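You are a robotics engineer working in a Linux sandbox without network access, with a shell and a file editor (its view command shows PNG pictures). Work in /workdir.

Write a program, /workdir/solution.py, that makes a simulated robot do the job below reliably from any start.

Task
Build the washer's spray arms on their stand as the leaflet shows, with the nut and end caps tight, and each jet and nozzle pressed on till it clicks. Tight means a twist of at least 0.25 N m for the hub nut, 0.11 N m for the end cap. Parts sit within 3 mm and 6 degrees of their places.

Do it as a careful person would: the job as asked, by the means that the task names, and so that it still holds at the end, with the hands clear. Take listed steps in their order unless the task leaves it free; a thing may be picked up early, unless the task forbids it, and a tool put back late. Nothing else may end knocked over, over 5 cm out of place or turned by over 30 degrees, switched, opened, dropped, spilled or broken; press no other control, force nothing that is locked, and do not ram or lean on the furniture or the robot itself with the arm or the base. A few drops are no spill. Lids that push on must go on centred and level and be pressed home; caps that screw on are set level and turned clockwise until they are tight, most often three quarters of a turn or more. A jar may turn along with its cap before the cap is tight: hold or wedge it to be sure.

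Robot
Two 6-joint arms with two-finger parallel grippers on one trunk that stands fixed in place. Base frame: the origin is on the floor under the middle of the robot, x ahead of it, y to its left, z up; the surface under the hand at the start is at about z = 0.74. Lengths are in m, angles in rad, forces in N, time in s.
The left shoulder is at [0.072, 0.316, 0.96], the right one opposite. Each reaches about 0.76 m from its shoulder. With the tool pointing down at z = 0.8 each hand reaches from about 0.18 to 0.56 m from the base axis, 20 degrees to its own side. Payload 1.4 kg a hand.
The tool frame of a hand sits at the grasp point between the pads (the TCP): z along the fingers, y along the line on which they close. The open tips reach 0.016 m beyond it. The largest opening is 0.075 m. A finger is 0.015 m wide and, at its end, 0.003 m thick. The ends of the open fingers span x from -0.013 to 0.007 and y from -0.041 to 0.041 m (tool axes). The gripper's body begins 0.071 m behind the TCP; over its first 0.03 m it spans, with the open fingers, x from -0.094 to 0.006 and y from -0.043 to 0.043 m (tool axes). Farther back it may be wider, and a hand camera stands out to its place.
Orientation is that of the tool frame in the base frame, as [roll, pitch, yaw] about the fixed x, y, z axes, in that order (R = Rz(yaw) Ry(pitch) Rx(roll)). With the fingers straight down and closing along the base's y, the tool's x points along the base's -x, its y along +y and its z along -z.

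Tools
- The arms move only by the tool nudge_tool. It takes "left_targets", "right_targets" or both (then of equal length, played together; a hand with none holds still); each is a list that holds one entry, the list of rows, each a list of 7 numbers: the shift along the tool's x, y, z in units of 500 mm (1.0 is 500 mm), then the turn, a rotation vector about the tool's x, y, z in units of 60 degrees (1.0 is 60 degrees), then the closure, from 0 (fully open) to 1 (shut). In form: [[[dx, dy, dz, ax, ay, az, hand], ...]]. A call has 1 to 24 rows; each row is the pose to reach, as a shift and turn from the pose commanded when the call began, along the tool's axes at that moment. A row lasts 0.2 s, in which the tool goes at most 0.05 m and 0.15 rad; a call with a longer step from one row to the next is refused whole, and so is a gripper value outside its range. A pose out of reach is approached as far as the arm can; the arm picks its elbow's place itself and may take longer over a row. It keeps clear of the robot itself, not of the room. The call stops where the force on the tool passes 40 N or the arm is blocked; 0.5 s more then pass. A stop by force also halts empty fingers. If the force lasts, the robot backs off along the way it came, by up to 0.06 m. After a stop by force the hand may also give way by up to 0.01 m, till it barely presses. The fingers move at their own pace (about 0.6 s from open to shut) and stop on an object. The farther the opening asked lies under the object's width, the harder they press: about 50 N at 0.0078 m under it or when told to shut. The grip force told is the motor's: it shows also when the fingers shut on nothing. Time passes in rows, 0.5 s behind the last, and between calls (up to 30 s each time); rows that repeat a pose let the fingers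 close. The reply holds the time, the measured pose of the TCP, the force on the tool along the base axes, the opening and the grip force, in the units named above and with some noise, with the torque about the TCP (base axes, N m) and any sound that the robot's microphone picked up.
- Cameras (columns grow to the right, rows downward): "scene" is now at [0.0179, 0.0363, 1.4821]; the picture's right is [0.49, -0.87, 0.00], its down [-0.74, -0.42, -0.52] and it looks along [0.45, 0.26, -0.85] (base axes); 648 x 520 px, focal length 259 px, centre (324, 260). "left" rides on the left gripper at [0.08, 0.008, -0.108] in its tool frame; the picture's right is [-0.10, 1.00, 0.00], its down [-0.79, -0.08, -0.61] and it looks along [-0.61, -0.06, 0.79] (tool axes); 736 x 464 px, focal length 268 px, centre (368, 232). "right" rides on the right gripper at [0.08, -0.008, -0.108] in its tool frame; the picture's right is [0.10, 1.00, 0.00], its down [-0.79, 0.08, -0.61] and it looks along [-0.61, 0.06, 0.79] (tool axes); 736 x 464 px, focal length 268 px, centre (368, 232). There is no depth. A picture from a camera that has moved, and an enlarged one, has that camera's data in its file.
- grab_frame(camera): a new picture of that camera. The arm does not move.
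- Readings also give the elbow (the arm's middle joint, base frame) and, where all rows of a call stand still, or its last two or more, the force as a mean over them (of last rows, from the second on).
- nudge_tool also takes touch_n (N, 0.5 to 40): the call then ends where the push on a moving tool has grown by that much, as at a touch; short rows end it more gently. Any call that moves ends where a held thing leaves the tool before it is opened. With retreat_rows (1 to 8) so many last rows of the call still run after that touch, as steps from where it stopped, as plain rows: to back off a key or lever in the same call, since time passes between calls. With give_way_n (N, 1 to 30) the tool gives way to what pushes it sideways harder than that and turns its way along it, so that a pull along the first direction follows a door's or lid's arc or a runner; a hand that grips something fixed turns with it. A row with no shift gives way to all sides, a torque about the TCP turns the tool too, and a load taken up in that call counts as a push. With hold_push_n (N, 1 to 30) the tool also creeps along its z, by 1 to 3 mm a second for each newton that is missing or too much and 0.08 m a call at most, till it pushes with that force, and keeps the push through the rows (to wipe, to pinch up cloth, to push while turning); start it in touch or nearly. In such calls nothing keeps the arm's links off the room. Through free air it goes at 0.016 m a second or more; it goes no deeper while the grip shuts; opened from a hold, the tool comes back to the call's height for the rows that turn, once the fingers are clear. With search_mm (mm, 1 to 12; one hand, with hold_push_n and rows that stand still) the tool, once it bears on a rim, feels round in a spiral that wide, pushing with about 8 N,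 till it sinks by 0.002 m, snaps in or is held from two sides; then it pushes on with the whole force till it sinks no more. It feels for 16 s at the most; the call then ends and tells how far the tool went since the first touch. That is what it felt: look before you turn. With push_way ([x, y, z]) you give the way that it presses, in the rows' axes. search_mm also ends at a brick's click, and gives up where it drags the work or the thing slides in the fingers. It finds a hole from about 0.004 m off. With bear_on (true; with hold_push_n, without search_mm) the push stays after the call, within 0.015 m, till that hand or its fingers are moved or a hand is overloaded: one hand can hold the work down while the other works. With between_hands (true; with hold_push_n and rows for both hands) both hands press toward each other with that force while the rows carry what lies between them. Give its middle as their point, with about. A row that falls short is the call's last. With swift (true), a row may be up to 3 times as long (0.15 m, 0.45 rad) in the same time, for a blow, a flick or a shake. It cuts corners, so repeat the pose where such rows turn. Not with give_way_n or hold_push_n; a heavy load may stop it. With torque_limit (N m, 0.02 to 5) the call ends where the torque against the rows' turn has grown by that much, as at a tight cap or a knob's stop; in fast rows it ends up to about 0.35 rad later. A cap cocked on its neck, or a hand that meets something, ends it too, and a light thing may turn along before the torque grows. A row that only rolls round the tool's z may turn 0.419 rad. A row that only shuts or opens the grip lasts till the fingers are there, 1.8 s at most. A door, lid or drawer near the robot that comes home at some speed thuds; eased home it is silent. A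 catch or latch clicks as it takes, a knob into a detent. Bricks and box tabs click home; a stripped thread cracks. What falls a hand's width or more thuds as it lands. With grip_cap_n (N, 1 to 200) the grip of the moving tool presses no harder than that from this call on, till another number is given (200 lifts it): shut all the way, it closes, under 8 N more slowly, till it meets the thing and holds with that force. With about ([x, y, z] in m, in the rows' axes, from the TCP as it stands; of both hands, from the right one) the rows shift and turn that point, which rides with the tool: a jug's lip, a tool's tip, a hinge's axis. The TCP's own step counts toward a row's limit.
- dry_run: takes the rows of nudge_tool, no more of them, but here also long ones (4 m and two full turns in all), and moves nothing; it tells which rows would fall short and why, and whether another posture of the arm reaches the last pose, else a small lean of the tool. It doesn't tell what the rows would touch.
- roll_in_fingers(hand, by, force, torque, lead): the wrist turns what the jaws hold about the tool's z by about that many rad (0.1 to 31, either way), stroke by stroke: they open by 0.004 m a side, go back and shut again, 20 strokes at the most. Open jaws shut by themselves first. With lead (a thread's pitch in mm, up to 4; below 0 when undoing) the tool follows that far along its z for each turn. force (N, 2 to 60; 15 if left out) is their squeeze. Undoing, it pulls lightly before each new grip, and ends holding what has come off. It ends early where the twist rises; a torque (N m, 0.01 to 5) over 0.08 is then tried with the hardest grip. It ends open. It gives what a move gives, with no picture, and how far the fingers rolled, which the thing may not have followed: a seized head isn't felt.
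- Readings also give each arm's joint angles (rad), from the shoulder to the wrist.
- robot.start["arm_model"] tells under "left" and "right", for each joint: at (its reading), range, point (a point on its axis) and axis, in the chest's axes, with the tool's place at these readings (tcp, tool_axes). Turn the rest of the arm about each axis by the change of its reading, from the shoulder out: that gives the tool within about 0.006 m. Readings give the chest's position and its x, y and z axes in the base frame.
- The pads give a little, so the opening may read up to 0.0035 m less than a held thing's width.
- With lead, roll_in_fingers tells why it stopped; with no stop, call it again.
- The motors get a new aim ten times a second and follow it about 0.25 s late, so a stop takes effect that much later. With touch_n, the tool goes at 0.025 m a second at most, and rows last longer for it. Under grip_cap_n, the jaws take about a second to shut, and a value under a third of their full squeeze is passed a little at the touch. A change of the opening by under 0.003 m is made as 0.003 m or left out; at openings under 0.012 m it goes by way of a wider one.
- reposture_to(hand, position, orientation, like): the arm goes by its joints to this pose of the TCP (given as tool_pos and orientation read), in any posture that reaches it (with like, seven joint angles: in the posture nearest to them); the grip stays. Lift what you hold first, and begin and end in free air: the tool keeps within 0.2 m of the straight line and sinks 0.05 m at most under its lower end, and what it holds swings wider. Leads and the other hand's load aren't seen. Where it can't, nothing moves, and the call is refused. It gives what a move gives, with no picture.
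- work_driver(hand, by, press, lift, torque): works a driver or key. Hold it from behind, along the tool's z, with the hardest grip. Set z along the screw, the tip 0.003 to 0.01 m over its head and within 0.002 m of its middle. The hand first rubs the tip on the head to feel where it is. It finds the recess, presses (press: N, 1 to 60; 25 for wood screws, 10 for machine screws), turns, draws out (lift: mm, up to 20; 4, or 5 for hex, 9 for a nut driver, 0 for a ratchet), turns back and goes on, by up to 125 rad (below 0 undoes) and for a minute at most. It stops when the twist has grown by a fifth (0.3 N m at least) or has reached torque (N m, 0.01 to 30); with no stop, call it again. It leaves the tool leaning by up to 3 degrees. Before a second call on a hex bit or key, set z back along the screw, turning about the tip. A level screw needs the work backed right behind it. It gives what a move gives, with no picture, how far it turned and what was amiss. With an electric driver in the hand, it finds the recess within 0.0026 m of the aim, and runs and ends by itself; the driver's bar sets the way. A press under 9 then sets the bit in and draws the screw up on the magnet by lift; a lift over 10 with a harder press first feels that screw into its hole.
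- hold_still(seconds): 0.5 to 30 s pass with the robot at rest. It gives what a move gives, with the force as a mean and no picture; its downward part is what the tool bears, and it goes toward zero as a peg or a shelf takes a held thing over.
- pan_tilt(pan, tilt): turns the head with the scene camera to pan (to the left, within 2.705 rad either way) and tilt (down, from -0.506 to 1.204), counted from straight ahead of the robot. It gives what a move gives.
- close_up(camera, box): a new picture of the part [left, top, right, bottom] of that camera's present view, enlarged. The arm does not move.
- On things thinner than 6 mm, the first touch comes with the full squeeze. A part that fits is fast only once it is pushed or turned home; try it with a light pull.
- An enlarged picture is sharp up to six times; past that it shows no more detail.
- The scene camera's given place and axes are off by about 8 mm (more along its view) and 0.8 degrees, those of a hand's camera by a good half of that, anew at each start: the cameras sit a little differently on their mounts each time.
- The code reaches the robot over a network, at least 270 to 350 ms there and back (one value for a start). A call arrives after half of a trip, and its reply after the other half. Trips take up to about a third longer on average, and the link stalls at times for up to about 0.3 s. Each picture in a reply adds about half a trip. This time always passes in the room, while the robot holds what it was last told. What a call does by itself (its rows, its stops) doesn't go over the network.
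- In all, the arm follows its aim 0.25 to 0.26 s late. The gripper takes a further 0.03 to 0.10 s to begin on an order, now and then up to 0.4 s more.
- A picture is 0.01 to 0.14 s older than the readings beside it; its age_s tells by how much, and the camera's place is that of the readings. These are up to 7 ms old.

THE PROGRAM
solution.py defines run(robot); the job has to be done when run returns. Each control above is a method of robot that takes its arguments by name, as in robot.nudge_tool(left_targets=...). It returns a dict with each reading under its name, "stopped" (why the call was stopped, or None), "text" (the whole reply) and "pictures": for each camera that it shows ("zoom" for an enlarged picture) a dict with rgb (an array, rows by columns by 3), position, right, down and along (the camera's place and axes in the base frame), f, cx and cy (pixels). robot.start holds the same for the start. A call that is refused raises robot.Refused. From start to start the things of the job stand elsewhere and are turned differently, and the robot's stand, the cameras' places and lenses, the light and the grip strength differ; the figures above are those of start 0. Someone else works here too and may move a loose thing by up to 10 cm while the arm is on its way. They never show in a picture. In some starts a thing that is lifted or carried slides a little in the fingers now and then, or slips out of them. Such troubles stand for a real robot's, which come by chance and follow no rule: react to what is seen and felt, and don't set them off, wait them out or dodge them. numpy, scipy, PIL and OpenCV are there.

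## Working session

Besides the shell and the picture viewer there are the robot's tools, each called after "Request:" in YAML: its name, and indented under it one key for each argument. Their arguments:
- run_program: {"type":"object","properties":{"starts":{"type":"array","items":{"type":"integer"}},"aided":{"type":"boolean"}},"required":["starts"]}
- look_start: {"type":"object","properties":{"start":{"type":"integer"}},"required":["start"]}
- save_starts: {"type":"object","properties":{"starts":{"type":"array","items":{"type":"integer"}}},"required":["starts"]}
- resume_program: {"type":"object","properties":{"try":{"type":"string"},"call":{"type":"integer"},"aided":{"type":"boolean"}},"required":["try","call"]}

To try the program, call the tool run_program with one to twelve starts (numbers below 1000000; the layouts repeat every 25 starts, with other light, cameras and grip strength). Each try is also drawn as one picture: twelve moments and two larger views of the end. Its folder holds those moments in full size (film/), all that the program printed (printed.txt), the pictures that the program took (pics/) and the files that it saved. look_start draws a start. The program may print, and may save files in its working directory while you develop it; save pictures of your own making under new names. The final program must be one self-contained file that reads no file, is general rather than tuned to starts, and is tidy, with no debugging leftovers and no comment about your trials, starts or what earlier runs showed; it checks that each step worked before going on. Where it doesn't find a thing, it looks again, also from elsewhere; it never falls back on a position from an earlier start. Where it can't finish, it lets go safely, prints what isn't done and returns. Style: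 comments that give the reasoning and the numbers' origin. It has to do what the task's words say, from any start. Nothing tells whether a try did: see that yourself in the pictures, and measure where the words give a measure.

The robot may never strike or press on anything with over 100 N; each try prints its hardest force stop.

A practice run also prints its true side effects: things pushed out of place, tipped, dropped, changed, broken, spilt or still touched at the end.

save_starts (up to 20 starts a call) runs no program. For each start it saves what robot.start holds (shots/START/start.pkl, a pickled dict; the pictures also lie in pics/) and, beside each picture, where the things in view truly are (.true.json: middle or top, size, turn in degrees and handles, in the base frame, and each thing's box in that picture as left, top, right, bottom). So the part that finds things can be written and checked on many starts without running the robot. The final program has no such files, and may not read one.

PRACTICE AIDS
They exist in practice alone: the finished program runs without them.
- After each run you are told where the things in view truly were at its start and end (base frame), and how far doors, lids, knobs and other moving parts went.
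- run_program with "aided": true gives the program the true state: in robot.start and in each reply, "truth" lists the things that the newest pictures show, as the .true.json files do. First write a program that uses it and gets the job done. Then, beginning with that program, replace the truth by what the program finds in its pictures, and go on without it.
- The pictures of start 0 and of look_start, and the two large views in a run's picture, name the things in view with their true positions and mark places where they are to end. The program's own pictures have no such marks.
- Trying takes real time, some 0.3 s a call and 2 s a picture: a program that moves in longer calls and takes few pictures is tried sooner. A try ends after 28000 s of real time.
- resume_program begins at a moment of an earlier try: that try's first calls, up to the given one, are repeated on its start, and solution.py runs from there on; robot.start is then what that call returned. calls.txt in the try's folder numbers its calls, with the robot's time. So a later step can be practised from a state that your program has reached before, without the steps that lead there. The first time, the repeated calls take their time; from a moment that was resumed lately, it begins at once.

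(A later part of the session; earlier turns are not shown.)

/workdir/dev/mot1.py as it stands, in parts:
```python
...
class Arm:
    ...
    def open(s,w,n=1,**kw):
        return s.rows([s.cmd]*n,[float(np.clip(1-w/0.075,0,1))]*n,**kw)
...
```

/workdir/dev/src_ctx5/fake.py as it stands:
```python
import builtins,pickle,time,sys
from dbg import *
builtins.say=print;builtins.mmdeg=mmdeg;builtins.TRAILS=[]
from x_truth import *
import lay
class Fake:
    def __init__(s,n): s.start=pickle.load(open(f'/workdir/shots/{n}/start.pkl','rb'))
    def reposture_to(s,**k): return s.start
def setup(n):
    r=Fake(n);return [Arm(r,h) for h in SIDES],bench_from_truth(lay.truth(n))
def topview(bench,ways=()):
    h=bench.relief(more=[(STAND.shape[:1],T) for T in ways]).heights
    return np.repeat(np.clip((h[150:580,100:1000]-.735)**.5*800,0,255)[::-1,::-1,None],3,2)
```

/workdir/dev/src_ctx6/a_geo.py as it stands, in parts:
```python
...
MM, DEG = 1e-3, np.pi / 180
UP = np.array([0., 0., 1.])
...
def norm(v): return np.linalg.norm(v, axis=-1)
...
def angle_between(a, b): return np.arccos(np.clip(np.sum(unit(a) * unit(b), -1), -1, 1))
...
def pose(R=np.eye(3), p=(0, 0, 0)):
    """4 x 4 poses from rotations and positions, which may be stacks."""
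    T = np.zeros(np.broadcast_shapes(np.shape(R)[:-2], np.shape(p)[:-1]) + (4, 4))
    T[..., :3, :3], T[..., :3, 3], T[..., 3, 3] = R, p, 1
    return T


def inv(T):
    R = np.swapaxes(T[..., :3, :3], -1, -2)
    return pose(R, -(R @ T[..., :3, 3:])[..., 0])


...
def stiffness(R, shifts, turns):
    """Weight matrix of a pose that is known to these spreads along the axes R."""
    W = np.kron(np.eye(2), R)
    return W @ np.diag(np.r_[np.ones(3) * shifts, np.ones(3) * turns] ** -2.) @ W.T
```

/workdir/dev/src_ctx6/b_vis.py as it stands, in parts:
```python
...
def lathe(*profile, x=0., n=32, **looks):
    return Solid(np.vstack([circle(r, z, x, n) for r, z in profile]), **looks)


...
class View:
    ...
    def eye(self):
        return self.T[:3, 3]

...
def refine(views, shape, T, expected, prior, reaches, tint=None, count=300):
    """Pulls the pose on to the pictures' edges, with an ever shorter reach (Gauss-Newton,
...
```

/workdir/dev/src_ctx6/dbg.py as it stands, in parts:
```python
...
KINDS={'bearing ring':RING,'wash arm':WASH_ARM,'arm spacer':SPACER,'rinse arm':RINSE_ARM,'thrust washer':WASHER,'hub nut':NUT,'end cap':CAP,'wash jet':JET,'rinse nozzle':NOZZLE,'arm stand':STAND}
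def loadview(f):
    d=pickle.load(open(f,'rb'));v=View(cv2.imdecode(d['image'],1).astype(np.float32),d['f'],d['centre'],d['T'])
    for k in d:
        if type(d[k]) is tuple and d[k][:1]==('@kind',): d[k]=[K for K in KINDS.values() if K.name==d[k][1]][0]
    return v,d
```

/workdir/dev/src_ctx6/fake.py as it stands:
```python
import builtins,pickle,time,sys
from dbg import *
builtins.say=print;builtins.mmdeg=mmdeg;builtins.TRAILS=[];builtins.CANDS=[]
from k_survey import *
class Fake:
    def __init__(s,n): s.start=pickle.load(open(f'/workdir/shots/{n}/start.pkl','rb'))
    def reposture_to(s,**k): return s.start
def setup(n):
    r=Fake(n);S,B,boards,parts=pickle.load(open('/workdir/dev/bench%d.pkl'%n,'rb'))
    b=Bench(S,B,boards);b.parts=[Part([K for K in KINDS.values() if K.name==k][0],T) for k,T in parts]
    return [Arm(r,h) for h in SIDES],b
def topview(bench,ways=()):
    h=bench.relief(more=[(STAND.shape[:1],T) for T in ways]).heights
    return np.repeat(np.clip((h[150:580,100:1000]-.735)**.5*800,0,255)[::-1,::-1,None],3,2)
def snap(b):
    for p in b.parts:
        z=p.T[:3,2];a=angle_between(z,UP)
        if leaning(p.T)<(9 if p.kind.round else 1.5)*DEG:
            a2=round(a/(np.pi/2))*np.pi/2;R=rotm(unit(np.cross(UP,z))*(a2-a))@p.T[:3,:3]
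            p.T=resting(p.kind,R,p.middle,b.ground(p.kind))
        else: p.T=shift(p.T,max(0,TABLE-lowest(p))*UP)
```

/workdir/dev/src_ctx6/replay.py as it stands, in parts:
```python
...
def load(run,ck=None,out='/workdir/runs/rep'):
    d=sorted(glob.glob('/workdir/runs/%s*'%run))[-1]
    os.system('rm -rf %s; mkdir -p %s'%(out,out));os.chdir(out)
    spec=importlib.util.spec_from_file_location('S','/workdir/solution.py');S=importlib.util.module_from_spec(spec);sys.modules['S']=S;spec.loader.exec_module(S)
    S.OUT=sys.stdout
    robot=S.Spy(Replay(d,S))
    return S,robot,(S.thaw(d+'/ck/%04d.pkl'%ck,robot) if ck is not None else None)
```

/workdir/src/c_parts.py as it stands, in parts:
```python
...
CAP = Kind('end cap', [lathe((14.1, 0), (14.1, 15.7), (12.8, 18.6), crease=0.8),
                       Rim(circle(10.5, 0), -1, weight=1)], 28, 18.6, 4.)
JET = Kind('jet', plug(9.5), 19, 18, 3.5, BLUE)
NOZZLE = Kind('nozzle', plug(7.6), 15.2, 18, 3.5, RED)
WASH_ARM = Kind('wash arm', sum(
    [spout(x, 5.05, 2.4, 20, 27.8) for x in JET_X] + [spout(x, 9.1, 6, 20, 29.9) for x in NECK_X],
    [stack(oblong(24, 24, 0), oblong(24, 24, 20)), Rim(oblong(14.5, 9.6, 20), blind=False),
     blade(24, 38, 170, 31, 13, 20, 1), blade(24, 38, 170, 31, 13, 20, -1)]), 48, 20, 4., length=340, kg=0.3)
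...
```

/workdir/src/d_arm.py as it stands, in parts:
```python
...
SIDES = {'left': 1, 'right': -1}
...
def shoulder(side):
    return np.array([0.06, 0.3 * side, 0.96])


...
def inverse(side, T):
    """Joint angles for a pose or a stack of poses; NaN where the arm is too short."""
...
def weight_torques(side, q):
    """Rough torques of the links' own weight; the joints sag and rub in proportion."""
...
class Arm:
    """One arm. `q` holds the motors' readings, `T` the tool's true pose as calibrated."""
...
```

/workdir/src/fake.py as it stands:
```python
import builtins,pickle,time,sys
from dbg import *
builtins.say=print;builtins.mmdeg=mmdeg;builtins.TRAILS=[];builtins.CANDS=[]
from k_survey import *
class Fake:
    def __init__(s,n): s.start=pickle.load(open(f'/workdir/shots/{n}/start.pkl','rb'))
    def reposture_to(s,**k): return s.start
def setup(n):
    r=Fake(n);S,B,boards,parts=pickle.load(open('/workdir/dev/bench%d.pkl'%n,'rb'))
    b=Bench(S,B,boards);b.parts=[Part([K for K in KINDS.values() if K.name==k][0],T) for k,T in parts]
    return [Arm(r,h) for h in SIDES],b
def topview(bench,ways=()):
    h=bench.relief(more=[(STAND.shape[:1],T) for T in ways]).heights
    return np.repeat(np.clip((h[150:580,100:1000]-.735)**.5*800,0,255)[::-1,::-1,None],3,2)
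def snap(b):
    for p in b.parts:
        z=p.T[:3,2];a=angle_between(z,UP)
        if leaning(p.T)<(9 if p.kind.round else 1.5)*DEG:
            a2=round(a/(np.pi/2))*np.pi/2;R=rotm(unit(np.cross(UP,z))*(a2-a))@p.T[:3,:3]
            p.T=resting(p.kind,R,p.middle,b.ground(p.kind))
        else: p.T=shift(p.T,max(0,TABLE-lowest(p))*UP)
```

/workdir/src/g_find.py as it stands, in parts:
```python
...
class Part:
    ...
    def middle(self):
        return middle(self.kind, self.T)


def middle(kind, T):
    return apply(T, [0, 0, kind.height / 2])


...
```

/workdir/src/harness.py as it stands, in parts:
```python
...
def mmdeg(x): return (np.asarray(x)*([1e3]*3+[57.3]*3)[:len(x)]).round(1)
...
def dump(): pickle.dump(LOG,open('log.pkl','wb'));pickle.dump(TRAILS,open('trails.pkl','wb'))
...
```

View /workdir/pics/a.png

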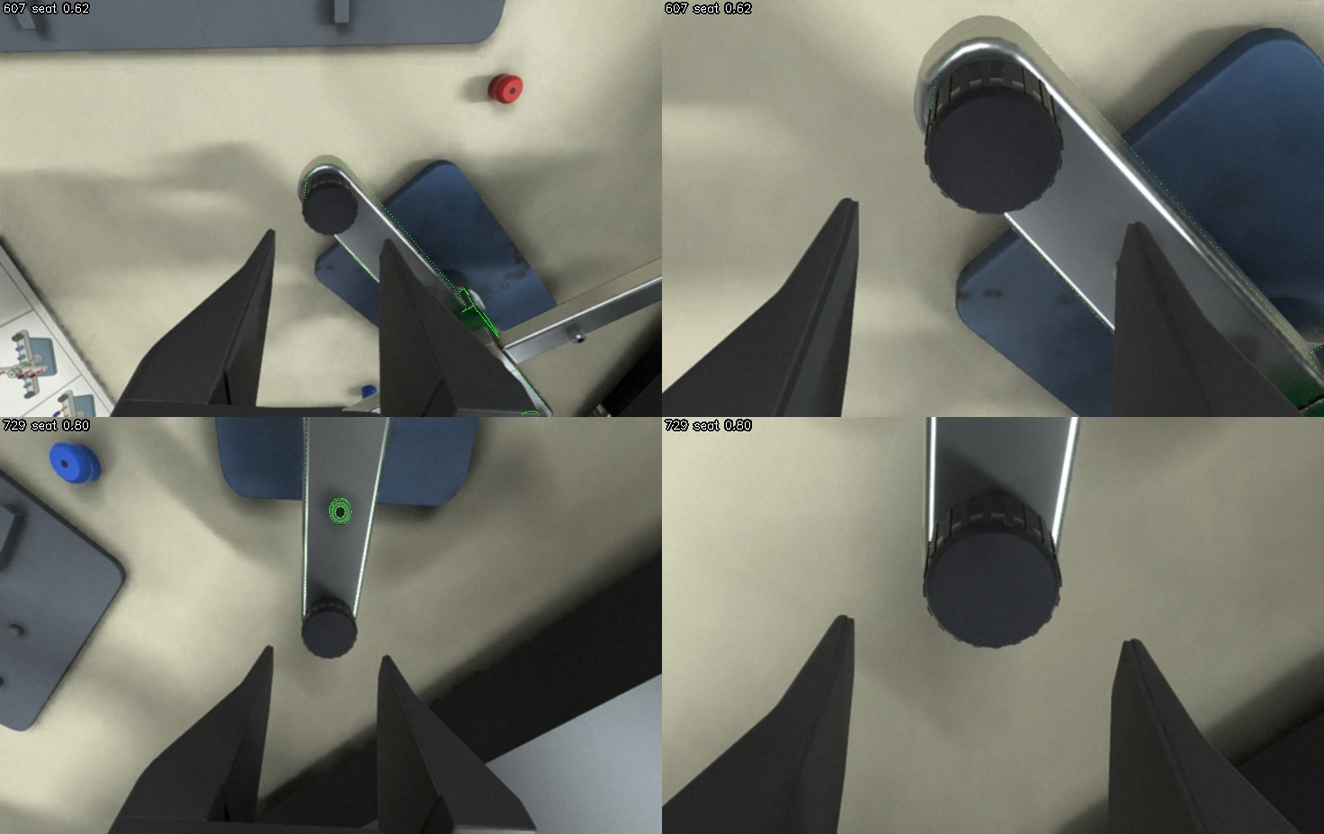

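```bash
cd /workdir/runs; f() { sed -n $2p 029_start$1/out.txt | sed 's/  */ /g' | grep -v "locate\|cand \|flat \|True \[\| settle \|board\|plan\|found" | cut -c1-150; }; f 3 701,848; for s in 1 3; do grep -A400 "seat 8 jet" 029_start$s/out.txt | grep "guide\|entered" | sed 's/  */ /g' | cut -c1-110; done
```

```text
=== checkpoint jet call 716 t 1439
---- seat 12 nozzle
 inspect nozzle 0.9 [-0.2 -1.9 -2.9] [-0.0003 -0.0027 1. ] ground 0.7451
 hover nozzle 0.94 [ 1.9 2.4 -1.5 -0.1 0.4 0.1]
 settled [ 0.4 0.2 0. 0.1 -0.4 0. ] high 6.8
 dip 6.8 -> [-0.8 -0.4 0.5] [-0.3, -1.8, 3.7]
 shut 0.0137 51.7 [-0.9 -0.6 0.3 -0.1 0. 0. ]
 grip nozzle 0.76 0.89 change [ 0.2 0.2 0.6 -0.2 -0.3 0.1] middle [-1.2 0.1 15.7] sd [0.2 0.1 0.1 0.3 0.2 1.5] width 0.0137
 guide [0.72, 0.61, 0.6] [0.83] [-0.2 0.3 -1.8 -0.3 0.1 -0.2] sd [0.1 0.3 0.3 0.2 0.2 0.2]
 grip nozzle 0.76 0.84 change [ 0. -0.3 -0. 0.1 -0.1 -0.1] middle [-1.2 -0.1 15.7] sd [0.1 0.2 0.1 0.2 0.2 1.6] width 0.0137
 dip -4.4 -> [-2.3 0.2 -3. ] [9.4, 8.6, 0.5]
 settled [0.3 0.4 0. 0.4 0. 0. ] high 3.6
 guide [0.7, 0.67, 0.57] [0.74, 0.73, 0.72] [ 0.3 2.6 1.2 -0.2 0.3 0.8] sd [0.1 0.3 0.2 0.2 0.2 0.2]
 settled [-0.6 -0.7 0. -0.7 -0.3 0. ] high 11.1
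 dip 18.1 -> [ 3. 3.2 11. ] [0.5, 2.0, 3.2]
 dip 11.0 -> [4.5 4.7 6. ] [-12.5, -10.1, 0.9]
 entered [4.5 4.7 6. ] [-12.5, -10.1, 0.9] 0.0137
 NOT ON 0
 guide [0.77, 0.61, 0.58] [0.79] [-0.2 0.9 0.1 -0.2 0. 0.2] sd [0.1 0.3 0.3 0.2 0.2 0.2]
 grip nozzle 0.75 0.85 change [-0.2 0.1 -0.1 0. -0.5 0. ] middle [-1.3 -0. 15.6] sd [0.1 0.2 0.1 0.2 0.2 1.5] width 0.0137
 settled [-0.9 -1.1 0. -0.1 -0.7 0. ] high 9.9
 guide [0.73, 0.67, 0.65] [0.73, 0.8] [-1.1 -0.2 -2.3 -0.1 0.2 -0. ] sd [0.1 0.3 0.3 0.2 0.2 0.2]
 dip 7.8 -> [3.2 3.5 8.2] [-8.7, -7.2, -0.8]
 settled [ 0.1 -0.5 0. -0.1 -0.4 0. ] high 1.9
 dip 8.9 -> [-0.3 1. 8.2] [-0.6, -0.4, 4.7]
 dip 8.2 -> [-0.7 0.9 5.6] [-2.5, -3.0, 6.9]
 entered [-0.7 0.9 5.6] [-2.5, -3.0, 6.9] 0.0137
 bear 5 [482.9 102.7 845.1] [-2.1, -2.7, 7.3] 0.0137
 bear 9 [483. 102.9 842.7] [5.0, 4.1, 15.2] 0.0137
 bear 13 [482.7 102.5 840.8] [-2.6, -1.1, 16.7] 0.0137
 [762 nudge_tool 1514s] {} ['heard: snap']
 bear 17 [482.1 102. 834.7] [-3.4, -2.3, 19.0] 0.0137
=== checkpoint nozzle call 765 t 1520
---- seat 13 nozzle
 inspect nozzle 0.91 [-0.1 2.8 -4.5] [-0.0013 -0.0007 1. ] ground 0.7355
 hover nozzle 0.89 [-0.1 -5.5 -2.5 -0.1 0.3 -0.1]
 settled [-0.7 0.5 0. 0.1 0.7 0. ] high 7.4
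 dip 7.4 -> [ 1. -1. 1.] [1.0, -0.7, 4.0]
 shut 0.0137 52.5 [ 1.2 -0.9 0.9 -0.3 -0.8 -5.9]
 grip nozzle 0.74 0.83 change [-0.6 -0.8 -0. 0.1 0.6 -0. ] middle [-1. -0.8 13.9] sd [0.1 0.2 0.2 0.2 0.3 1.5] width 0.0137
 guide [0.72, 0.71, 0.66] [0.86] [ 1.1 -2.2 -1.5 0.2 0. 0.3] sd [0.1 0.1 0.2 0.2 0.1 0.1]
 grip nozzle 0.46 0.77 change [ 0.2 0.6 -1.1 -0.2 -1.3 -0. ] middle [-0.6 -0.3 12.7] sd [0.2 0.2 0.3 0.3 0.3 1.5] width 0.0137
 settled [-0.7 0.8 0. -0.1 -1.2 0. ] high 11.0
 guide [0.71, 0.68, 0.67] [0.88] [ 0.3 0.7 -1.2 0.1 0.1 0.1] sd [0.1 0.1 0.3 0.2 0.2 0.1]
 dip 8.2 -> [ 2. -2.5 1.3] [-7.0, 4.4, -0.5]
 settled [-1.3 0.9 0. -0.5 -0.9 0. ] high 6.5
 dip 13.5 -> [ 2.9 -1.5 7.2] [-9.7, 5.7, 3.0]
 dip 7.2 -> [ 3.3 -2. 7.2] [-9.0, 6.4, 5.3]
 entered [ 3.3 -2. 7.2] [-9.0, 6.4, 5.3] 0.0137
 NOT ON 0
 guide [0.71, 0.66, 0.59] [0.89] [ 0.2 -0.3 -1.4 0.1 0. -0.1] sd [0.1 0.1 0.2 0.2 0.2 0.1]
 grip nozzle 0.44 0.77 change [ 0.6 0.1 -0.3 -0.4 2.9 0. ] middle [-0.4 -0.2 12.5] sd [0.2 0.2 0.2 0.3 0.3 1.5] width 0.0137
 settled [ 1.3 -0.3 0. -0.5 -0.9 0. ] high 8.3
 guide [0.72, 0.65, 0.6] [0.84] [ 0.1 0. -1.5 0.2 0.2 -0.1] sd [0.1 0.1 0.2 0.2 0.2 0.1]
 dip 5.3 -> [-0.3 0.1 0.9] [-2.3, -0.1, 2.5]
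 settled [ 1.4 -0.8 0. -0.4 -1. 0. ] high 5.9
 dip 12.9 -> [0.2 0.1 7.2] [-8.7, 4.1, 2.4]
 dip 7.2 -> [ 0.6 -0.4 6.3] [-8.9, 4.4, 5.4]
 entered [ 0.6 -0.4 6.3] [-8.9, 4.4, 5.4] 0.0137
 bear 5 [428.1 106.2 844.8] [2.3, -0.9, 10.1] 0.0137
 bear 9 [427.6 106.5 843.7] [-3.6, 1.8, 11.2] 0.0137
 bear 13 [427.1 106.4 842.1] [0.0, -0.5, 15.1] 0.0137
 bear 17 [426.6 106.6 840.4] [0.1, -0.6, 19.0] 0.0137
 [810 nudge_tool 1596s] {} ['heard: snap']
 bear 21 [424.5 107.8 834.4] [0.1, 0.5, 23.1] 0.0137
=== checkpoint nozzle call 813 t 1602
---- seat 14 nozzle
 inspect nozzle 0.91 [ 0.4 0.4 -2.3] [-0.0002 -0.0063 1. ] ground 0.7456
 hover nozzle 0.93 [ 1.2 1.8 -1.4 -0.1 0.2 0.1]
 settled [ 0. -0.3 0. -0.7 0.4 0. ] high 6.3
 dip 6.3 -> [0.9 0.5 2. ] [1.0, -0.2, 3.4]
 dip 2.0 -> [-1.1 -0.1 -2.5] [0.4, -1.2, 3.7]
 shut 0.0137 51.8 [-1. 0.3 -2.6 0.5 -0.2 -6.7]
 grip nozzle 0.76 0.88 change [-0.7 0.3 1.2 -0.6 0.3 0.1] middle [-4. 0.2 12.4] sd [0.2 0.1 0.1 0.3 0.2 1.5] width 0.0137
 guide [0.69, 0.65, 0.46] [0.82] [ 1.1 1.6 -1.6 -0.2 0.5 0. ] sd [0.1 0.1 0.1 0.2 0.1 0.1]
 grip nozzle 0.76 0.93 change [-0.2 -0.4 -0.1 0. -1.2 -0.1] middle [-4. -0.1 12.2] sd [0.1 0.2 0.1 0.3 0.4 1.5] width 0.0137
 dip 4.1 -> [-1.9 1.4 -2.2] [-2.6, -2.5, 1.1]
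 settled [-0.1 0.5 0. 1. 0.5 0. ] high 2.8
 guide [0.75, 0.54, 0.49] [0.75, 0.74, 0.7] [-0.6 0.8 0.2 -0.2 -0.4 -0.2] sd [0.1 0.1 0.2 0.2 0.1 0.1]
 settled [ 0.1 0.6 0. 0.5 -0.5 0. ] high 3.7
 dip 10.7 -> [ 0.3 -0.2 7.7] [-5.3, -8.8, 0.6]
 dip 7.7 -> [ 0.3 -0.2 6.4] [-6.5, -10.2, 1.9]
 entered [ 0.3 -0.2 6.4] [-6.5, -10.2, 1.9] 0.0137
 bear 5 [304.3 120.7 845.4] [0.2, 3.2, 9.2] 0.0137
 bear 9 [304.2 120.8 844.3] [2.1, 2.7, 13.1] 0.0137
 bear 13 [303.8 120.9 842.7] [-1.5, -1.7, 15.7] 0.0137
 bear 17 [303. 120.6 840.7] [-2.0, -2.0, 19.1] 0.0137
 [845 nudge_tool 1660s] {} ['heard: snap']
 bear 21 [301.7 118.4 834.9] [-1.3, -1.5, 23.1] 0.0137
=== checkpoint nozzle call 848 t 1665
---- seat 15 nozzle
 inspect nozzle 0.92 [10.7 4.1 -2.8] [0.021 0.0025 0.9998] ground 0.745
 hover nozzle 0.94 [ 1. -3.4 -0.4 -0.2 0.3 -0.1]
 settled [-0.6 0.2 0. -0.9 0. 0. ] high 3.6
 dip 3.6 -> [-2.6 -0.7 -2.9] [2.4, 2.1, 3.7]
 dip -2.9 -> [-2.5 -0.6 -1.4] [4.8, 0.9, -3.2]
 shut 0.0141 51.9 [-2.5 -0.7 -1.3 0.8 0.5 -1.1]
 grip nozzle 0.71 0.78 change [-1.1 -0.1 -3.2 -0.1 -1.1 0.1] middle [-3.8 -0.1 11.9] sd [0.2 0.1 0.1 0.4 0.2 1.7] width 0.0141
 guide [0.69, 0.63, 0.62] [0.87] [-0.2 1.2 -1.8 -1.1 0.1 -0.5] sd [0. 0.4 0.2 0.2 0.2 0.3]
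 grip nozzle 0.86 0.9 change [ 0.8 0. 0.7 -0.1 -0.6 0.1] middle [-3. -0.1 12.6] sd [0.1 0.2 0.1 0.3 0.3 1.6] width 0.0141
 settled [-1.1 -0.7 0. 0.3 2. 0. ] high 8.9
 guide [0.67, 0.64, 0.61] [0.82] [ 0.2 -0.5 0.9 0.4 0.2 0.4] sd [0.1 0.4 0.2 0.2 0.2 0.3]
 dip 4.3 -> [2. 3.5 2.9] [-3.2, -6.0, 0.4]
 settled [-0.7 -1.3 0. 1.1 -0.5 0. ] high 6.5
 dip 13.5 -> [0.6 1.2 6.1] [-3.2, -8.6, 2.9]
 dip 6.1 -> [0.5 1.5 5.2] [-3.0, -7.7, 4.8]
 entered [0.5 1.5 5.2] [-3.0, -7.7, 4.8] 0.0141
 bear 5 [248.3 129.1 846.1] [0.7, 1.2, 9.0] 0.0141
 bear 9 [248.1 128.7 844.8] [-0.1, 1.0, 11.0] 0.0141
 bear 13 [247.7 128.2 842.1] [-0.7, -1.1, 15.8] 0.0141
 [880 nudge_tool 1719s] {} ['heard: snap']
 bear 17 [247. 127.5 837.1] [-1.8, -0.8, 18.8] 0.0141
=== checkpoint nozzle call 883 t 1724
 guide [0.61, 0.58, 0.56] [0.94] [ 1.7 0.7 -1.5 -0.1 0.2 0.4] sd [0.2 0.2 0.6 0.3 0.1 0.1]
 guide [0.7, 0.68, 0.6] [0.92] [-2. -1.6 -0. 0. 0.2 -0.4] sd [0.1 0.2 0.5 0.2 0.2 0.1]
 entered [-0.2 -0.4 0.5] [-1.5, 1.3, 3.4] 0.0177
 guide [0.7, 0.61, 0.59] [0.89] [ 2.2 1.4 -1.2 0. 0.1 0.5] sd [0.1 0.1 0.3 0.3 0.1 0.1]
 guide [0.61, 0.5, 0.5] [0.84] [-1.3 -1.3 0.5 0.1 0.1 -0.3] sd [0.1 0.1 0.2 0.2 0.1 0.1]
 entered [0.4 0.1 0.8] [-5.7, 5.5, 1.0] 0.0177
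 guide [0.64, 0.61, 0.55] [0.85] [ 0.2 0. -0.6 0.5 0.2 -0.1] sd [0.1 0.3 0.2 0.1 0.2 0.1]
 guide [0.67, 0.57, 0.57] [0.87] [ 0.7 -0.3 -0.2 -0.7 -0. 0.2] sd [0.1 0.2 0.2 0.2 0.2 0.1]
 entered [-0.5 0.2 1.3] [-1.9, 1.2, 4.4] 0.0177
 guide [0.65, 0.64, 0.62] [0.84] [ 0.6 0.4 0.3 -0.3 0. 0.1] sd [0.1 0.2 0.2 0.1 0.2 0.1]
 guide [0.61, 0.59, 0.45] [0.66, 0.83] [ 0.2 -0.2 -0.5 -0. -0. -0. ] sd [0.1 0.2 0.2 0.1 0.2 0.1]
 entered [ 0.6 -0.4 1.4] [-5.4, 1.4, 0.9] 0.0174
 guide [0.75, 0.67, 0.63] [0.87] [-2.9 -2.6 -1.5 0.4 -0.1 -0.2] sd [0.1 0.2 0.3 0.2 0.2 0.1]
 guide [0.71, 0.7, 0.56] [0.83] [ 1.4 2.4 -0.8 0.1 0.3 0.3] sd [0.1 0.2 0.3 0.2 0.2 0.1]
 entered [ 0.2 -0.3 5.9] [-2.8, 1.6, 5.4] 0.0138
 guide [0.69, 0.67, 0.62] [0.85] [ 2.4 -0.1 -2.1 -0.3 0.1 -0.3] sd [0.1 0.1 0.3 0.2 0.2 0.1]
 guide [0.78, 0.77, 0.68] [0.85] [-1.2 1.5 1.7 0.7 -0.1 0.1] sd [0.1 0.1 0.2 0.3 0.1 0.1]
 entered [2.2 1.9 4.1] [1.5, 1.4, 5.9] 0.0138
 guide [0.63, 0.59, 0.48] [0.85] [-1.5 -1.1 -3.3 -0.4 0.3 0. ] sd [0.1 0.1 0.2 0.2 0.1 0.1]
 guide [0.61, 0.47, 0.44] [0.84] [ 0.8 -0.6 0.6 -0.2 -0.2 -0.1] sd [0.1 0.1 0.2 0.2 0.1 0.1]
 entered [-0.5 0.5 4.6] [-3.1, -2.8, 5.6] 0.0138
 guide [0.59, 0.59, 0.49] [0.8] [ 1.9 0.5 -1.1 0. 0.3 0.4] sd [0.5 0.1 0.2 0.2 0.1 0.1]
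 guide [0.44, 0.42, 0.33] [0.73, 0.81] [ 0.1 -0.7 0.6 -0.2 0.3 -0.3] sd [0.3 0.2 0.2 0.2 0.1 0.1]
 entered [ 0.5 -0.3 4.8] [-3.4, -0.9, 7.7] 0.0138
 guide [0.55, 0.5, 0.44] [0.86] [ 1.6 -1.7 -1.5 -0.2 0.2 0.3] sd [0.1 0.2 0.2 0.1 0.2 0.1]
 guide [0.49, 0.43, 0.41] [0.83] [-0.9 -0.4 0.5 -0.1 0.1 -0.1] sd [0.1 0.1 0.1 0.1 0.2 0.1]
 entered [-0.9 0.6 0.1] [-3.8, 1.6, 3.6] 0.0178
 guide [0.73, 0.64, 0.64] [0.93] [ 1. 1.4 -1.1 0.1 0.2 0.3] sd [0.1 0.1 0.2 0.2 0.1 0. ]
 guide [0.72, 0.62, 0.62] [0.71, 0.6, 0.96] [-1.3 -1.3 0.4 -0. -0.2 -0.4] sd [0.1 0.1 0.2 0.2 0.2 0. ]
 entered [ 0.1 -0.5 1.1] [-0.8, -1.4, 2.3] 0.0178
 guide [0.67, 0.65, 0.6] [0.93] [ 0.1 0. -1. -0.3 0.4 -0.1] sd [0.1 0.1 0.4 0.2 0.1 0.1]
 guide [0.57, 0.46, 0.4] [0.94] [0.8 0.7 0.3 0.1 0.2 0.1] sd [0.1 0.1 0.2 0.2 0.2 0.1]
 entered [-1.1 0.6 0.7] [-0.5, -0.1, 3.3] 0.0178
 guide [0.61, 0.61, 0.58] [0.91] [-0.8 -0.7 0.7 -0.3 0.4 -0.2] sd [0.3 0.2 0.4 0.2 0.1 0.1]
 guide [0.5, 0.49, 0.42] [0.9] [ 0. 0.4 -1.1 0.1 -0. 0.2] sd [0.3 0.1 0.4 0.2 0.2 0.1]
 entered [0. 0.8 0.3] [-1.2, 0.4, 2.7] 0.0178
 guide [0.72, 0.61, 0.6] [0.83] [-0.2 0.3 -1.8 -0.3 0.1 -0.2] sd [0.1 0.3 0.3 0.2 0.2 0.2]
 guide [0.7, 0.67, 0.57] [0.74, 0.73, 0.72] [ 0.3 2.6 1.2 -0.2 0.3 0.8] sd [0.1 0.3 0.2 0.2 0.2 0.2]
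 entered [4.5 4.7 6. ] [-12.5, -10.1, 0.9] 0.0137
 guide [0.77, 0.61, 0.58] [0.79] [-0.2 0.9 0.1 -0.2 0. 0.2] sd [0.1 0.3 0.3 0.2 0.2 0.2]
 guide [0.73, 0.67, 0.65] [0.73, 0.8] [-1.1 -0.2 -2.3 -0.1 0.2 -0. ] sd [0.1 0.3 0.3 0.2 0.2 0.2]
 entered [-0.7 0.9 5.6] [-2.5, -3.0, 6.9] 0.0137
 guide [0.72, 0.71, 0.66] [0.86] [ 1.1 -2.2 -1.5 0.2 0. 0.3] sd [0.1 0.1 0.2 0.2 0.1 0.1]
 guide [0.71, 0.68, 0.67] [0.88] [ 0.3 0.7 -1.2 0.1 0.1 0.1] sd [0.1 0.1 0.3 0.2 0.2 0.1]
 entered [ 3.3 -2. 7.2] [-9.0, 6.4, 5.3] 0.0137
 guide [0.71, 0.66, 0.59] [0.89] [ 0.2 -0.3 -1.4 0.1 0. -0.1] sd [0.1 0.1 0.2 0.2 0.2 0.1]
 guide [0.72, 0.65, 0.6] [0.84] [ 0.1 0. -1.5 0.2 0.2 -0.1] sd [0.1 0.1 0.2 0.2 0.2 0.1]
 entered [ 0.6 -0.4 6.3] [-8.9, 4.4, 5.4] 0.0137
 guide [0.69, 0.65, 0.46] [0.82] [ 1.1 1.6 -1.6 -0.2 0.5 0. ] sd [0.1 0.1 0.1 0.2 0.1 0.1]
 guide [0.75, 0.54, 0.49] [0.75, 0.74, 0.7] [-0.6 0.8 0.2 -0.2 -0.4 -0.2] sd [0.1 0.1 0.2 0.2 0.1 0.1]
 entered [ 0.3 -0.2 6.4] [-6.5, -10.2, 1.9] 0.0137
 guide [0.69, 0.63, 0.62] [0.87] [-0.2 1.2 -1.8 -1.1 0.1 -0.5] sd [0. 0.4 0.2 0.2 0.2 0.3]
 guide [0.67, 0.64, 0.61] [0.82] [ 0.2 -0.5 0.9 0.4 0.2 0.4] sd [0.1 0.4 0.2 0.2 0.2 0.3]
 entered [0.5 1.5 5.2] [-3.0, -7.7, 4.8] 0.0141
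```

```bash
cd /workdir/src; cat > t29.py <<'E'
from fake import *
rows=[]
for d in sorted(glob.glob('/workdir/runs/%s_start*'%sys.argv[1])):
    for side,start,at,lead,q,n,tail,held in pickle.load(open(d+'/trails.pkl','rb')):
        want=at-start
        if abs(want[1])>0.1*DEG and np.all(np.abs(np.delete(want,1))<1e-9):
            trail=Arm.TRAIL+Arm.TRAIL_PER_NM*np.abs(weight_torques(side,start))
            rows.append(np.r_[want[1]/DEG,(q-start)/DEG,lead/trail,trail[1]/DEG])
R=np.array(rows);print(len(R))
for j in (0,2,3,4,5):
    print('joint',j)
    for sg in (1,-1):
      for lo,hi in ((-3,-1),(-1,-.8),(-.8,-.5),(-.5,.5),(.5,.8),(.8,1),(1,3)):
        k=(R[:,7+j]>lo)&(R[:,7+j]<=hi)&(R[:,0]*sg>0);x=R[k,1+j]
        if k.sum()>2 and (j in(2,3) or np.abs(x).max()>.15): print('   down' if sg>0 else '   up  ',lo,hi,k.sum(),'mean %.2f sd %.2f max %.2f frac>.15 %.2f'%(x.mean(),x.std(),np.abs(x).max(),(np.abs(x)>.15).mean()))
for sg in (1,-1):
  for lo,hi in ((0,.4),(.4,.8),(.8,1.5),(1.5,5)):
    for a,b in ((0,1.25),(1.25,3)):
      k=(R[:,0]*sg>lo)&(R[:,0]*sg<=hi)&(R[:,13]>a)&(R[:,13]<=b);x=(R[k,2]-R[k,0])*sg
      if k.sum()>1: print(sg,lo,hi,'trail',a,k.sum(),'over mean %.2f sd %.2f'%(x.mean(),x.std()),np.percentile(x,[0,10,50,90,100]).round(2))
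E
python t29.py 029
```

```text
263
joint 0
   down -3 -1 9 mean -0.06 sd 0.07 max 0.20 frac>.15 0.22
   down -1 -0.8 15 mean -0.06 sd 0.05 max 0.19 frac>.15 0.07
   down 0.5 0.8 42 mean 0.02 sd 0.04 max 0.22 frac>.15 0.02
   down 1 3 19 mean 0.05 sd 0.08 max 0.31 frac>.15 0.05
joint 2
   down -3 -1 42 mean -0.38 sd 0.50 max 2.52 frac>.15 0.62
   down -1 -0.8 17 mean -0.20 sd 0.26 max 0.73 frac>.15 0.59
   down -0.8 -0.5 10 mean -0.08 sd 0.10 max 0.25 frac>.15 0.30
   down -0.5 0.5 52 mean 0.10 sd 0.41 max 2.11 frac>.15 0.37
   down 0.5 0.8 50 mean 0.11 sd 0.19 max 0.83 frac>.15 0.38
   down 0.8 1 11 mean 0.48 sd 0.58 max 2.07 frac>.15 0.82
   down 1 3 25 mean 0.57 sd 0.68 max 3.44 frac>.15 0.76
   up   -3 -1 3 mean -1.07 sd 1.28 max 2.72 frac>.15 1.00
   up   -0.5 0.5 7 mean -0.05 sd 0.13 max 0.33 frac>.15 0.14
   up   0.5 0.8 19 mean 0.05 sd 0.12 max 0.34 frac>.15 0.21
   up   0.8 1 14 mean 0.08 sd 0.21 max 0.57 frac>.15 0.43
   up   1 3 10 mean 0.36 sd 0.43 max 1.26 frac>.15 0.80
joint 3
   down -3 -1 30 mean -0.40 sd 0.47 max 2.17 frac>.15 0.73
   down -1 -0.8 40 mean -0.31 sd 0.25 max 1.23 frac>.15 0.70
   down -0.8 -0.5 78 mean -0.10 sd 0.26 max 1.08 frac>.15 0.38
   down -0.5 0.5 56 mean -0.09 sd 0.31 max 1.21 frac>.15 0.55
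   down 0.8 1 3 mean 0.58 sd 0.71 max 1.57 frac>.15 0.67
   up   -3 -1 8 mean -0.43 sd 0.38 max 1.21 frac>.15 0.75
   up   -1 -0.8 20 mean -0.08 sd 0.17 max 0.51 frac>.15 0.40
   up   -0.8 -0.5 18 mean -0.02 sd 0.11 max 0.27 frac>.15 0.17
   up   -0.5 0.5 8 mean -0.09 sd 0.52 max 1.31 frac>.15 0.50
joint 4
   down -3 -1 39 mean -0.13 sd 0.26 max 1.60 frac>.15 0.36
   down -1 -0.8 32 mean -0.07 sd 0.13 max 0.53 frac>.15 0.16
   down -0.8 -0.5 35 mean -0.01 sd 0.08 max 0.23 frac>.15 0.06
   down -0.5 0.5 6 mean -0.22 sd 0.43 max 1.10 frac>.15 0.67
   down 0.5 0.8 25 mean 0.01 sd 0.06 max 0.19 frac>.15 0.08
   down 0.8 1 30 mean 0.08 sd 0.18 max 0.75 frac>.15 0.30
   down 1 3 40 mean 0.07 sd 0.12 max 0.36 frac>.15 0.17
   up   -3 -1 8 mean -0.10 sd 0.11 max 0.35 frac>.15 0.12
   up   1 3 4 mean 0.06 sd 0.09 max 0.21 frac>.15 0.25
joint 5
   down -3 -1 53 mean -0.14 sd 0.16 max 0.89 frac>.15 0.42
   down -1 -0.8 30 mean -0.06 sd 0.13 max 0.63 frac>.15 0.17
   down -0.8 -0.5 13 mean -0.01 sd 0.07 max 0.18 frac>.15 0.08
   down -0.5 0.5 4 mean -0.18 sd 0.28 max 0.48 frac>.15 0.50
   down 0.5 0.8 12 mean 0.03 sd 0.11 max 0.23 frac>.15 0.17
   down 0.8 1 29 mean 0.01 sd 0.07 max 0.19 frac>.15 0.07
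   down 1 3 66 mean 0.11 sd 0.13 max 0.58 frac>.15 0.33
   up   -3 -1 36 mean -0.14 sd 0.11 max 0.40 frac>.15 0.47
   up   -1 -0.8 12 mean -0.06 sd 0.11 max 0.32 frac>.15 0.17
1 0 0.4 trail 1.25 43 over mean -0.07 sd 0.22 [-0.38 -0.25 -0.13  0.23  0.6 ]
1 0.4 0.8 trail 1.25 52 over mean -0.06 sd 0.42 [-0.9  -0.55 -0.15  0.59  0.86]
1 0.8 1.5 trail 0 5 over mean -0.29 sd 0.41 [-1.08 -0.74 -0.14  0.02  0.1 ]
1 0.8 1.5 trail 1.25 59 over mean -0.38 sd 0.35 [-1.12 -0.87 -0.33  0.03  0.33]
1 1.5 5 trail 0 7 over mean -0.30 sd 0.49 [-1.47 -0.74 -0.21  0.02  0.05]
1 1.5 5 trail 1.25 39 over mean -0.47 sd 0.37 [-1.63 -0.92 -0.35 -0.16  0.32]
-1 0 0.4 trail 1.25 35 over mean -0.05 sd 0.33 [-0.47 -0.32 -0.21  0.26  1.33]
-1 0.4 0.8 trail 1.25 17 over mean -0.11 sd 0.34 [-0.58 -0.41 -0.21  0.24  0.88]
-1 0.8 1.5 trail 1.25 3 over mean -0.32 sd 0.28 [-0.7  -0.61 -0.23 -0.08 -0.04]
```

```bash
cd /workdir/src; cat > t30.py <<'E'
from fake import *
import os,json
data=[]
for d in sorted(glob.glob('/workdir/runs/%s_start*'%sys.argv[1])):
    L={l[0]:l for l in pickle.load(open(d+'/log.pkl','rb'))}
    for f in sorted(glob.glob(d+'/views/*_inspect.pkl')+glob.glob(d+'/views/*_hover.pkl')):
        n=int(os.path.basename(f)[:4]);v,x=loadview(f);kind=x['kind'];hand=L[n][2]['camera'];tr=L[n][3].get('truth') or []
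        c=[t for t in tr if KINDS.get(t['name']) is kind and norm(np.array(t['centre'][:2])-middle(kind,x['pose'])[:2])<0.035]
        if not c or kind is CAP: continue
        t=min(c,key=lambda t:norm(np.array(t['centre'])-middle(kind,x['pose'])))
        T,share,H=refine([v],kind.shape,x['pose'],x['pose'],stiffness(np.eye(3),0.03,0.1),np.array([1.5,1,.7,.5,.4,.3])*MM,kind.tint,600)
        m=n
        while hand+'_tool_pos' not in L[m][3]: m-=1
        r=L[m][3];q=inverse(SIDES[hand],pose(Rotation.from_euler('xyz',r[hand+'_orientation']).as_matrix(),r[hand+'_tool_pos']))
        X=np.array(t['centre']);
        if not kind.round: X[2]-=(4.95 if kind is WASH_ARM else 3.95)*MM
        if share>0.7: data.append(dict(run=d,n=n,hand=hand,q=q,kind=kind.name,rel=inv(v.T)@T,X=X,H=H,cam=v.T,what=f[-9:-4],square=abs(T[2,2])>.99))
pickle.dump(data,open('/workdir/dev/seen%s.pkl'%sys.argv[1],'wb'))
for e in sorted(data,key=lambda e:(e['run'],e['hand'],norm((e['X']-shoulder(SIDES[e['hand']]))[:2]))):
    kind=[k for k in KINDS.values() if k.name==e['kind']][0];T=e['cam']@e['rel']
    if kind not in(JET,NOZZLE): print(e['run'][-2:],e['hand'][0],e['n'],e['what'],e['kind'][:6],round(norm((e['X']-shoulder(SIDES[e['hand']]))[:2]),2),mmdeg(middle(kind,T)-e['X']),mmdeg(np.sqrt(np.diag(np.linalg.inv(e['H']))))[2],(T[:2,2]/DEG).round(1))
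E
python t30.py 029 | sed 's/  */ /g'
```

```text
t1 l 171 hover spacer 0.41 [ 2.8 8.7 -2.4] 0.2 [0.1 0.7]
t1 l 111 spect wash a 0.49 [ 5.9 5.2 -1.6] 1.5 [-0.7 0.4]
t1 l 114 hover wash a 0.49 [ 5.5 8.3 -2.4] 0.9 [-0.7 -0.1]
t1 l 83 spect bearin 0.5 [6.7 6.1 1.2] 0.3 [-0.4 -0.4]
t1 l 86 hover bearin 0.5 [4.7 8.3 0.7] 0.2 [ 0.3 -0.3]
t1 r 267 spect hub nu 0.32 [2.1 5.9 1. ] 0.4 [0.1 0.9]
t1 r 270 hover hub nu 0.32 [2. 4.3 1.2] 0.3 [-0.2 0.6]
t1 r 233 spect thrust 0.44 [2.2 7.4 0.8] 0.6 [0.3 1.8]
t1 r 236 hover thrust 0.44 [2.9 5.3 1.5] 0.3 [1.1 0.7]
t1 r 200 spect rinse 0.5 [ 6.4 4.3 -3.8] 1.3 [-1.5 -1.2]
t1 r 203 hover rinse 0.5 [ 5. 4.7 -2.4] 0.8 [-1.5 0.3]
13 l 157 spect wash a 0.31 [-7.5 1.4 0.1] 0.6 [-0.4 0.5]
13 l 184 spect wash a 0.32 [-7.9 2.4 -0.1] 0.6 [-0.4 0.5]
13 l 91 spect bearin 0.49 [-7.3 4.8 0.4] 0.3 [-0.6 17.1]
13 l 94 hover bearin 0.49 [-5.9 7.4 2.8] 0.1 [-0.8 17.9]
13 l 124 spect wash a 0.55 [-5.1 1. 2.5] 0.6 [-0.9 -0.4]
13 l 127 hover wash a 0.55 [-6. 1.8 -0.8] 0.5 [-0.2 0.6]
13 r 362 spect hub nu 0.35 [ 2. -0.6 -1.1] 0.4 [ 0.1 -0.1]
13 r 365 hover hub nu 0.35 [ 0.7 -1.7 -1.4] 0.3 [0.1 0.2]
13 r 267 spect spacer 0.37 [ 1. -2.8 -3. ] 0.3 [-0.2 0.7]
13 r 270 hover spacer 0.37 [ 0.7 -2.9 -2.5] 0.2 [-0.1 0.8]
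13 r 163 hover wash a 0.47 [ 1.6 0.2 -0.7] 0.5 [ 0.2 -0.8]
13 r 190 hover wash a 0.47 [ 1.4 -2.2 -0.2] 0.7 [-0.5 -0.1]
13 r 298 spect rinse 0.5 [ 1. 2.4 -2.1] 1.2 [ 0.2 -0.3]
13 r 301 hover rinse 0.5 [-5. 5.1 3.5] 0.5 [-1.6 1.3]
13 r 329 spect thrust 0.51 [0.5 4. 1.9] 0.5 [0.5 0.6]
13 r 332 hover thrust 0.51 [-1.1 0.7 0.6] 0.3 [1.2 0.1]
t3 l 114 spect wash a 0.49 [-1.4 3.2 -3.4] 1.7 [-0.6 0.6]
t3 l 117 hover wash a 0.49 [-1.8 3.8 -2.2] 1.0 [-0.4 -0.6]
t3 l 86 spect bearin 0.67 [-2.8 1.1 -1.9] 0.2 [-0.3 -0.3]
t3 l 89 hover bearin 0.67 [ 3.2 -1.7 0. ] 0.2 [-0.4 -0.2]
t3 r 243 spect hub nu 0.28 [0.8 0.8 0.1] 0.4 [0.1 0.1]
t3 r 246 hover hub nu 0.28 [ 0.7 1.2 -0.2] 0.2 [0. 0.4]
t3 r 211 spect thrust 0.45 [0.2 3.5 0.6] 0.5 [-0.2 0.2]
t3 r 214 hover thrust 0.45 [0.9 1.4 0.2] 0.3 [1.7 0.3]
t3 r 148 spect spacer 0.51 [ 0.6 -0.6 -0.7] 0.3 [-0.8 0.3]
t3 r 151 hover spacer 0.51 [1. 0.6 0.8] 0.2 [-0.6 0.1]
t3 r 179 spect rinse 0.52 [ 0.7 5. -3. ] 1.4 [-1.1 -0.2]
t3 r 182 hover rinse 0.52 [-0.6 1.5 -2.8] 0.7 [-0.5 0.3]
```

```bash
cd /workdir/src; cat > t31.py <<'E'
from fake import *
import os
V=[]
for d in sorted(glob.glob('/workdir/runs/029_start*')):
    for f in sorted(glob.glob(d+'/views/*_mounted.pkl')+glob.glob(d+'/views/*_hover.pkl')+glob.glob(d+'/views/*_inspect.pkl')):
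        v,x=loadview(f)
        if x['kind'] is CAP and x['pose'][2,2]>.99:
            z=(x['carrier']@x['seat'])[2,3] if 'carrier' in x else None
            if z is None or 0<x['pose'][2,3]-z<0.011: V.append((v,x['pose'],z))
print(len(V))
for r,hs,rt,h in((14.1,15.7,12.8,18.6),(14.4,15.7,13,18.6),(14.4,15.5,13,18),(14.5,16,13,18),(14.4,16.5,13,18),(14.4,16,12.8,18),(14.4,16,13.2,18),(14.6,16,13.2,18),(14.4,16,13,19)):
    shape=[lathe((r,0),(r,hs),(rt,h),crease=0.8)];out=[]
    for v,T,z in V:
        P,share,H=refine([v],shape,T,T,stiffness(np.eye(3),0.01,0.05),np.array([1.5,1,.7,.5,.35])*MM,None,400)
        dz=P[2,3]-(z if z else .748 if T[2,3]>.746 else .74)
        if z and dz>0.004: dz-=.006
        out.append((share,dz/MM,z is not None,angle_between(P[:3,2],UP)/DEG))
    o=np.array(out);k=o[:,2]>0
    print(r,hs,rt,h,'share',o[:,0].mean().round(3),'dz mounted',np.median(o[k,1]).round(1),'loose',np.median(o[~k,1]).round(1),'tilt',np.median(o[:,3]).round(1))
E
python t31.py
```

```text
36
14.1 15.7 12.8 18.6 share 0.74 dz mounted 3.1 loose 3.3 tilt 1.4
14.4 15.7 13 18.6 share 0.739 dz mounted 0.6 loose 0.9 tilt 1.3
14.4 15.5 13 18 share 0.744 dz mounted 1.3 loose 1.9 tilt 0.7
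14.5 16 13 18 share 0.726 dz mounted 0.7 loose 1.3 tilt 0.9
14.4 16.5 13 18 share 0.721 dz mounted 1.1 loose 1.5 tilt 0.7
14.4 16 12.8 18 share 0.717 dz mounted 2.3 loose 3.1 tilt 1.5
14.4 16 13.2 18 share 0.723 dz mounted 0.2 loose 0.4 tilt 0.4
14.6 16 13.2 18 share 0.737 dz mounted -0.7 loose -0.3 tilt 0.4
14.4 16 13 19 share 0.728 dz mounted 0.3 loose 0.8 tilt 1.7
```

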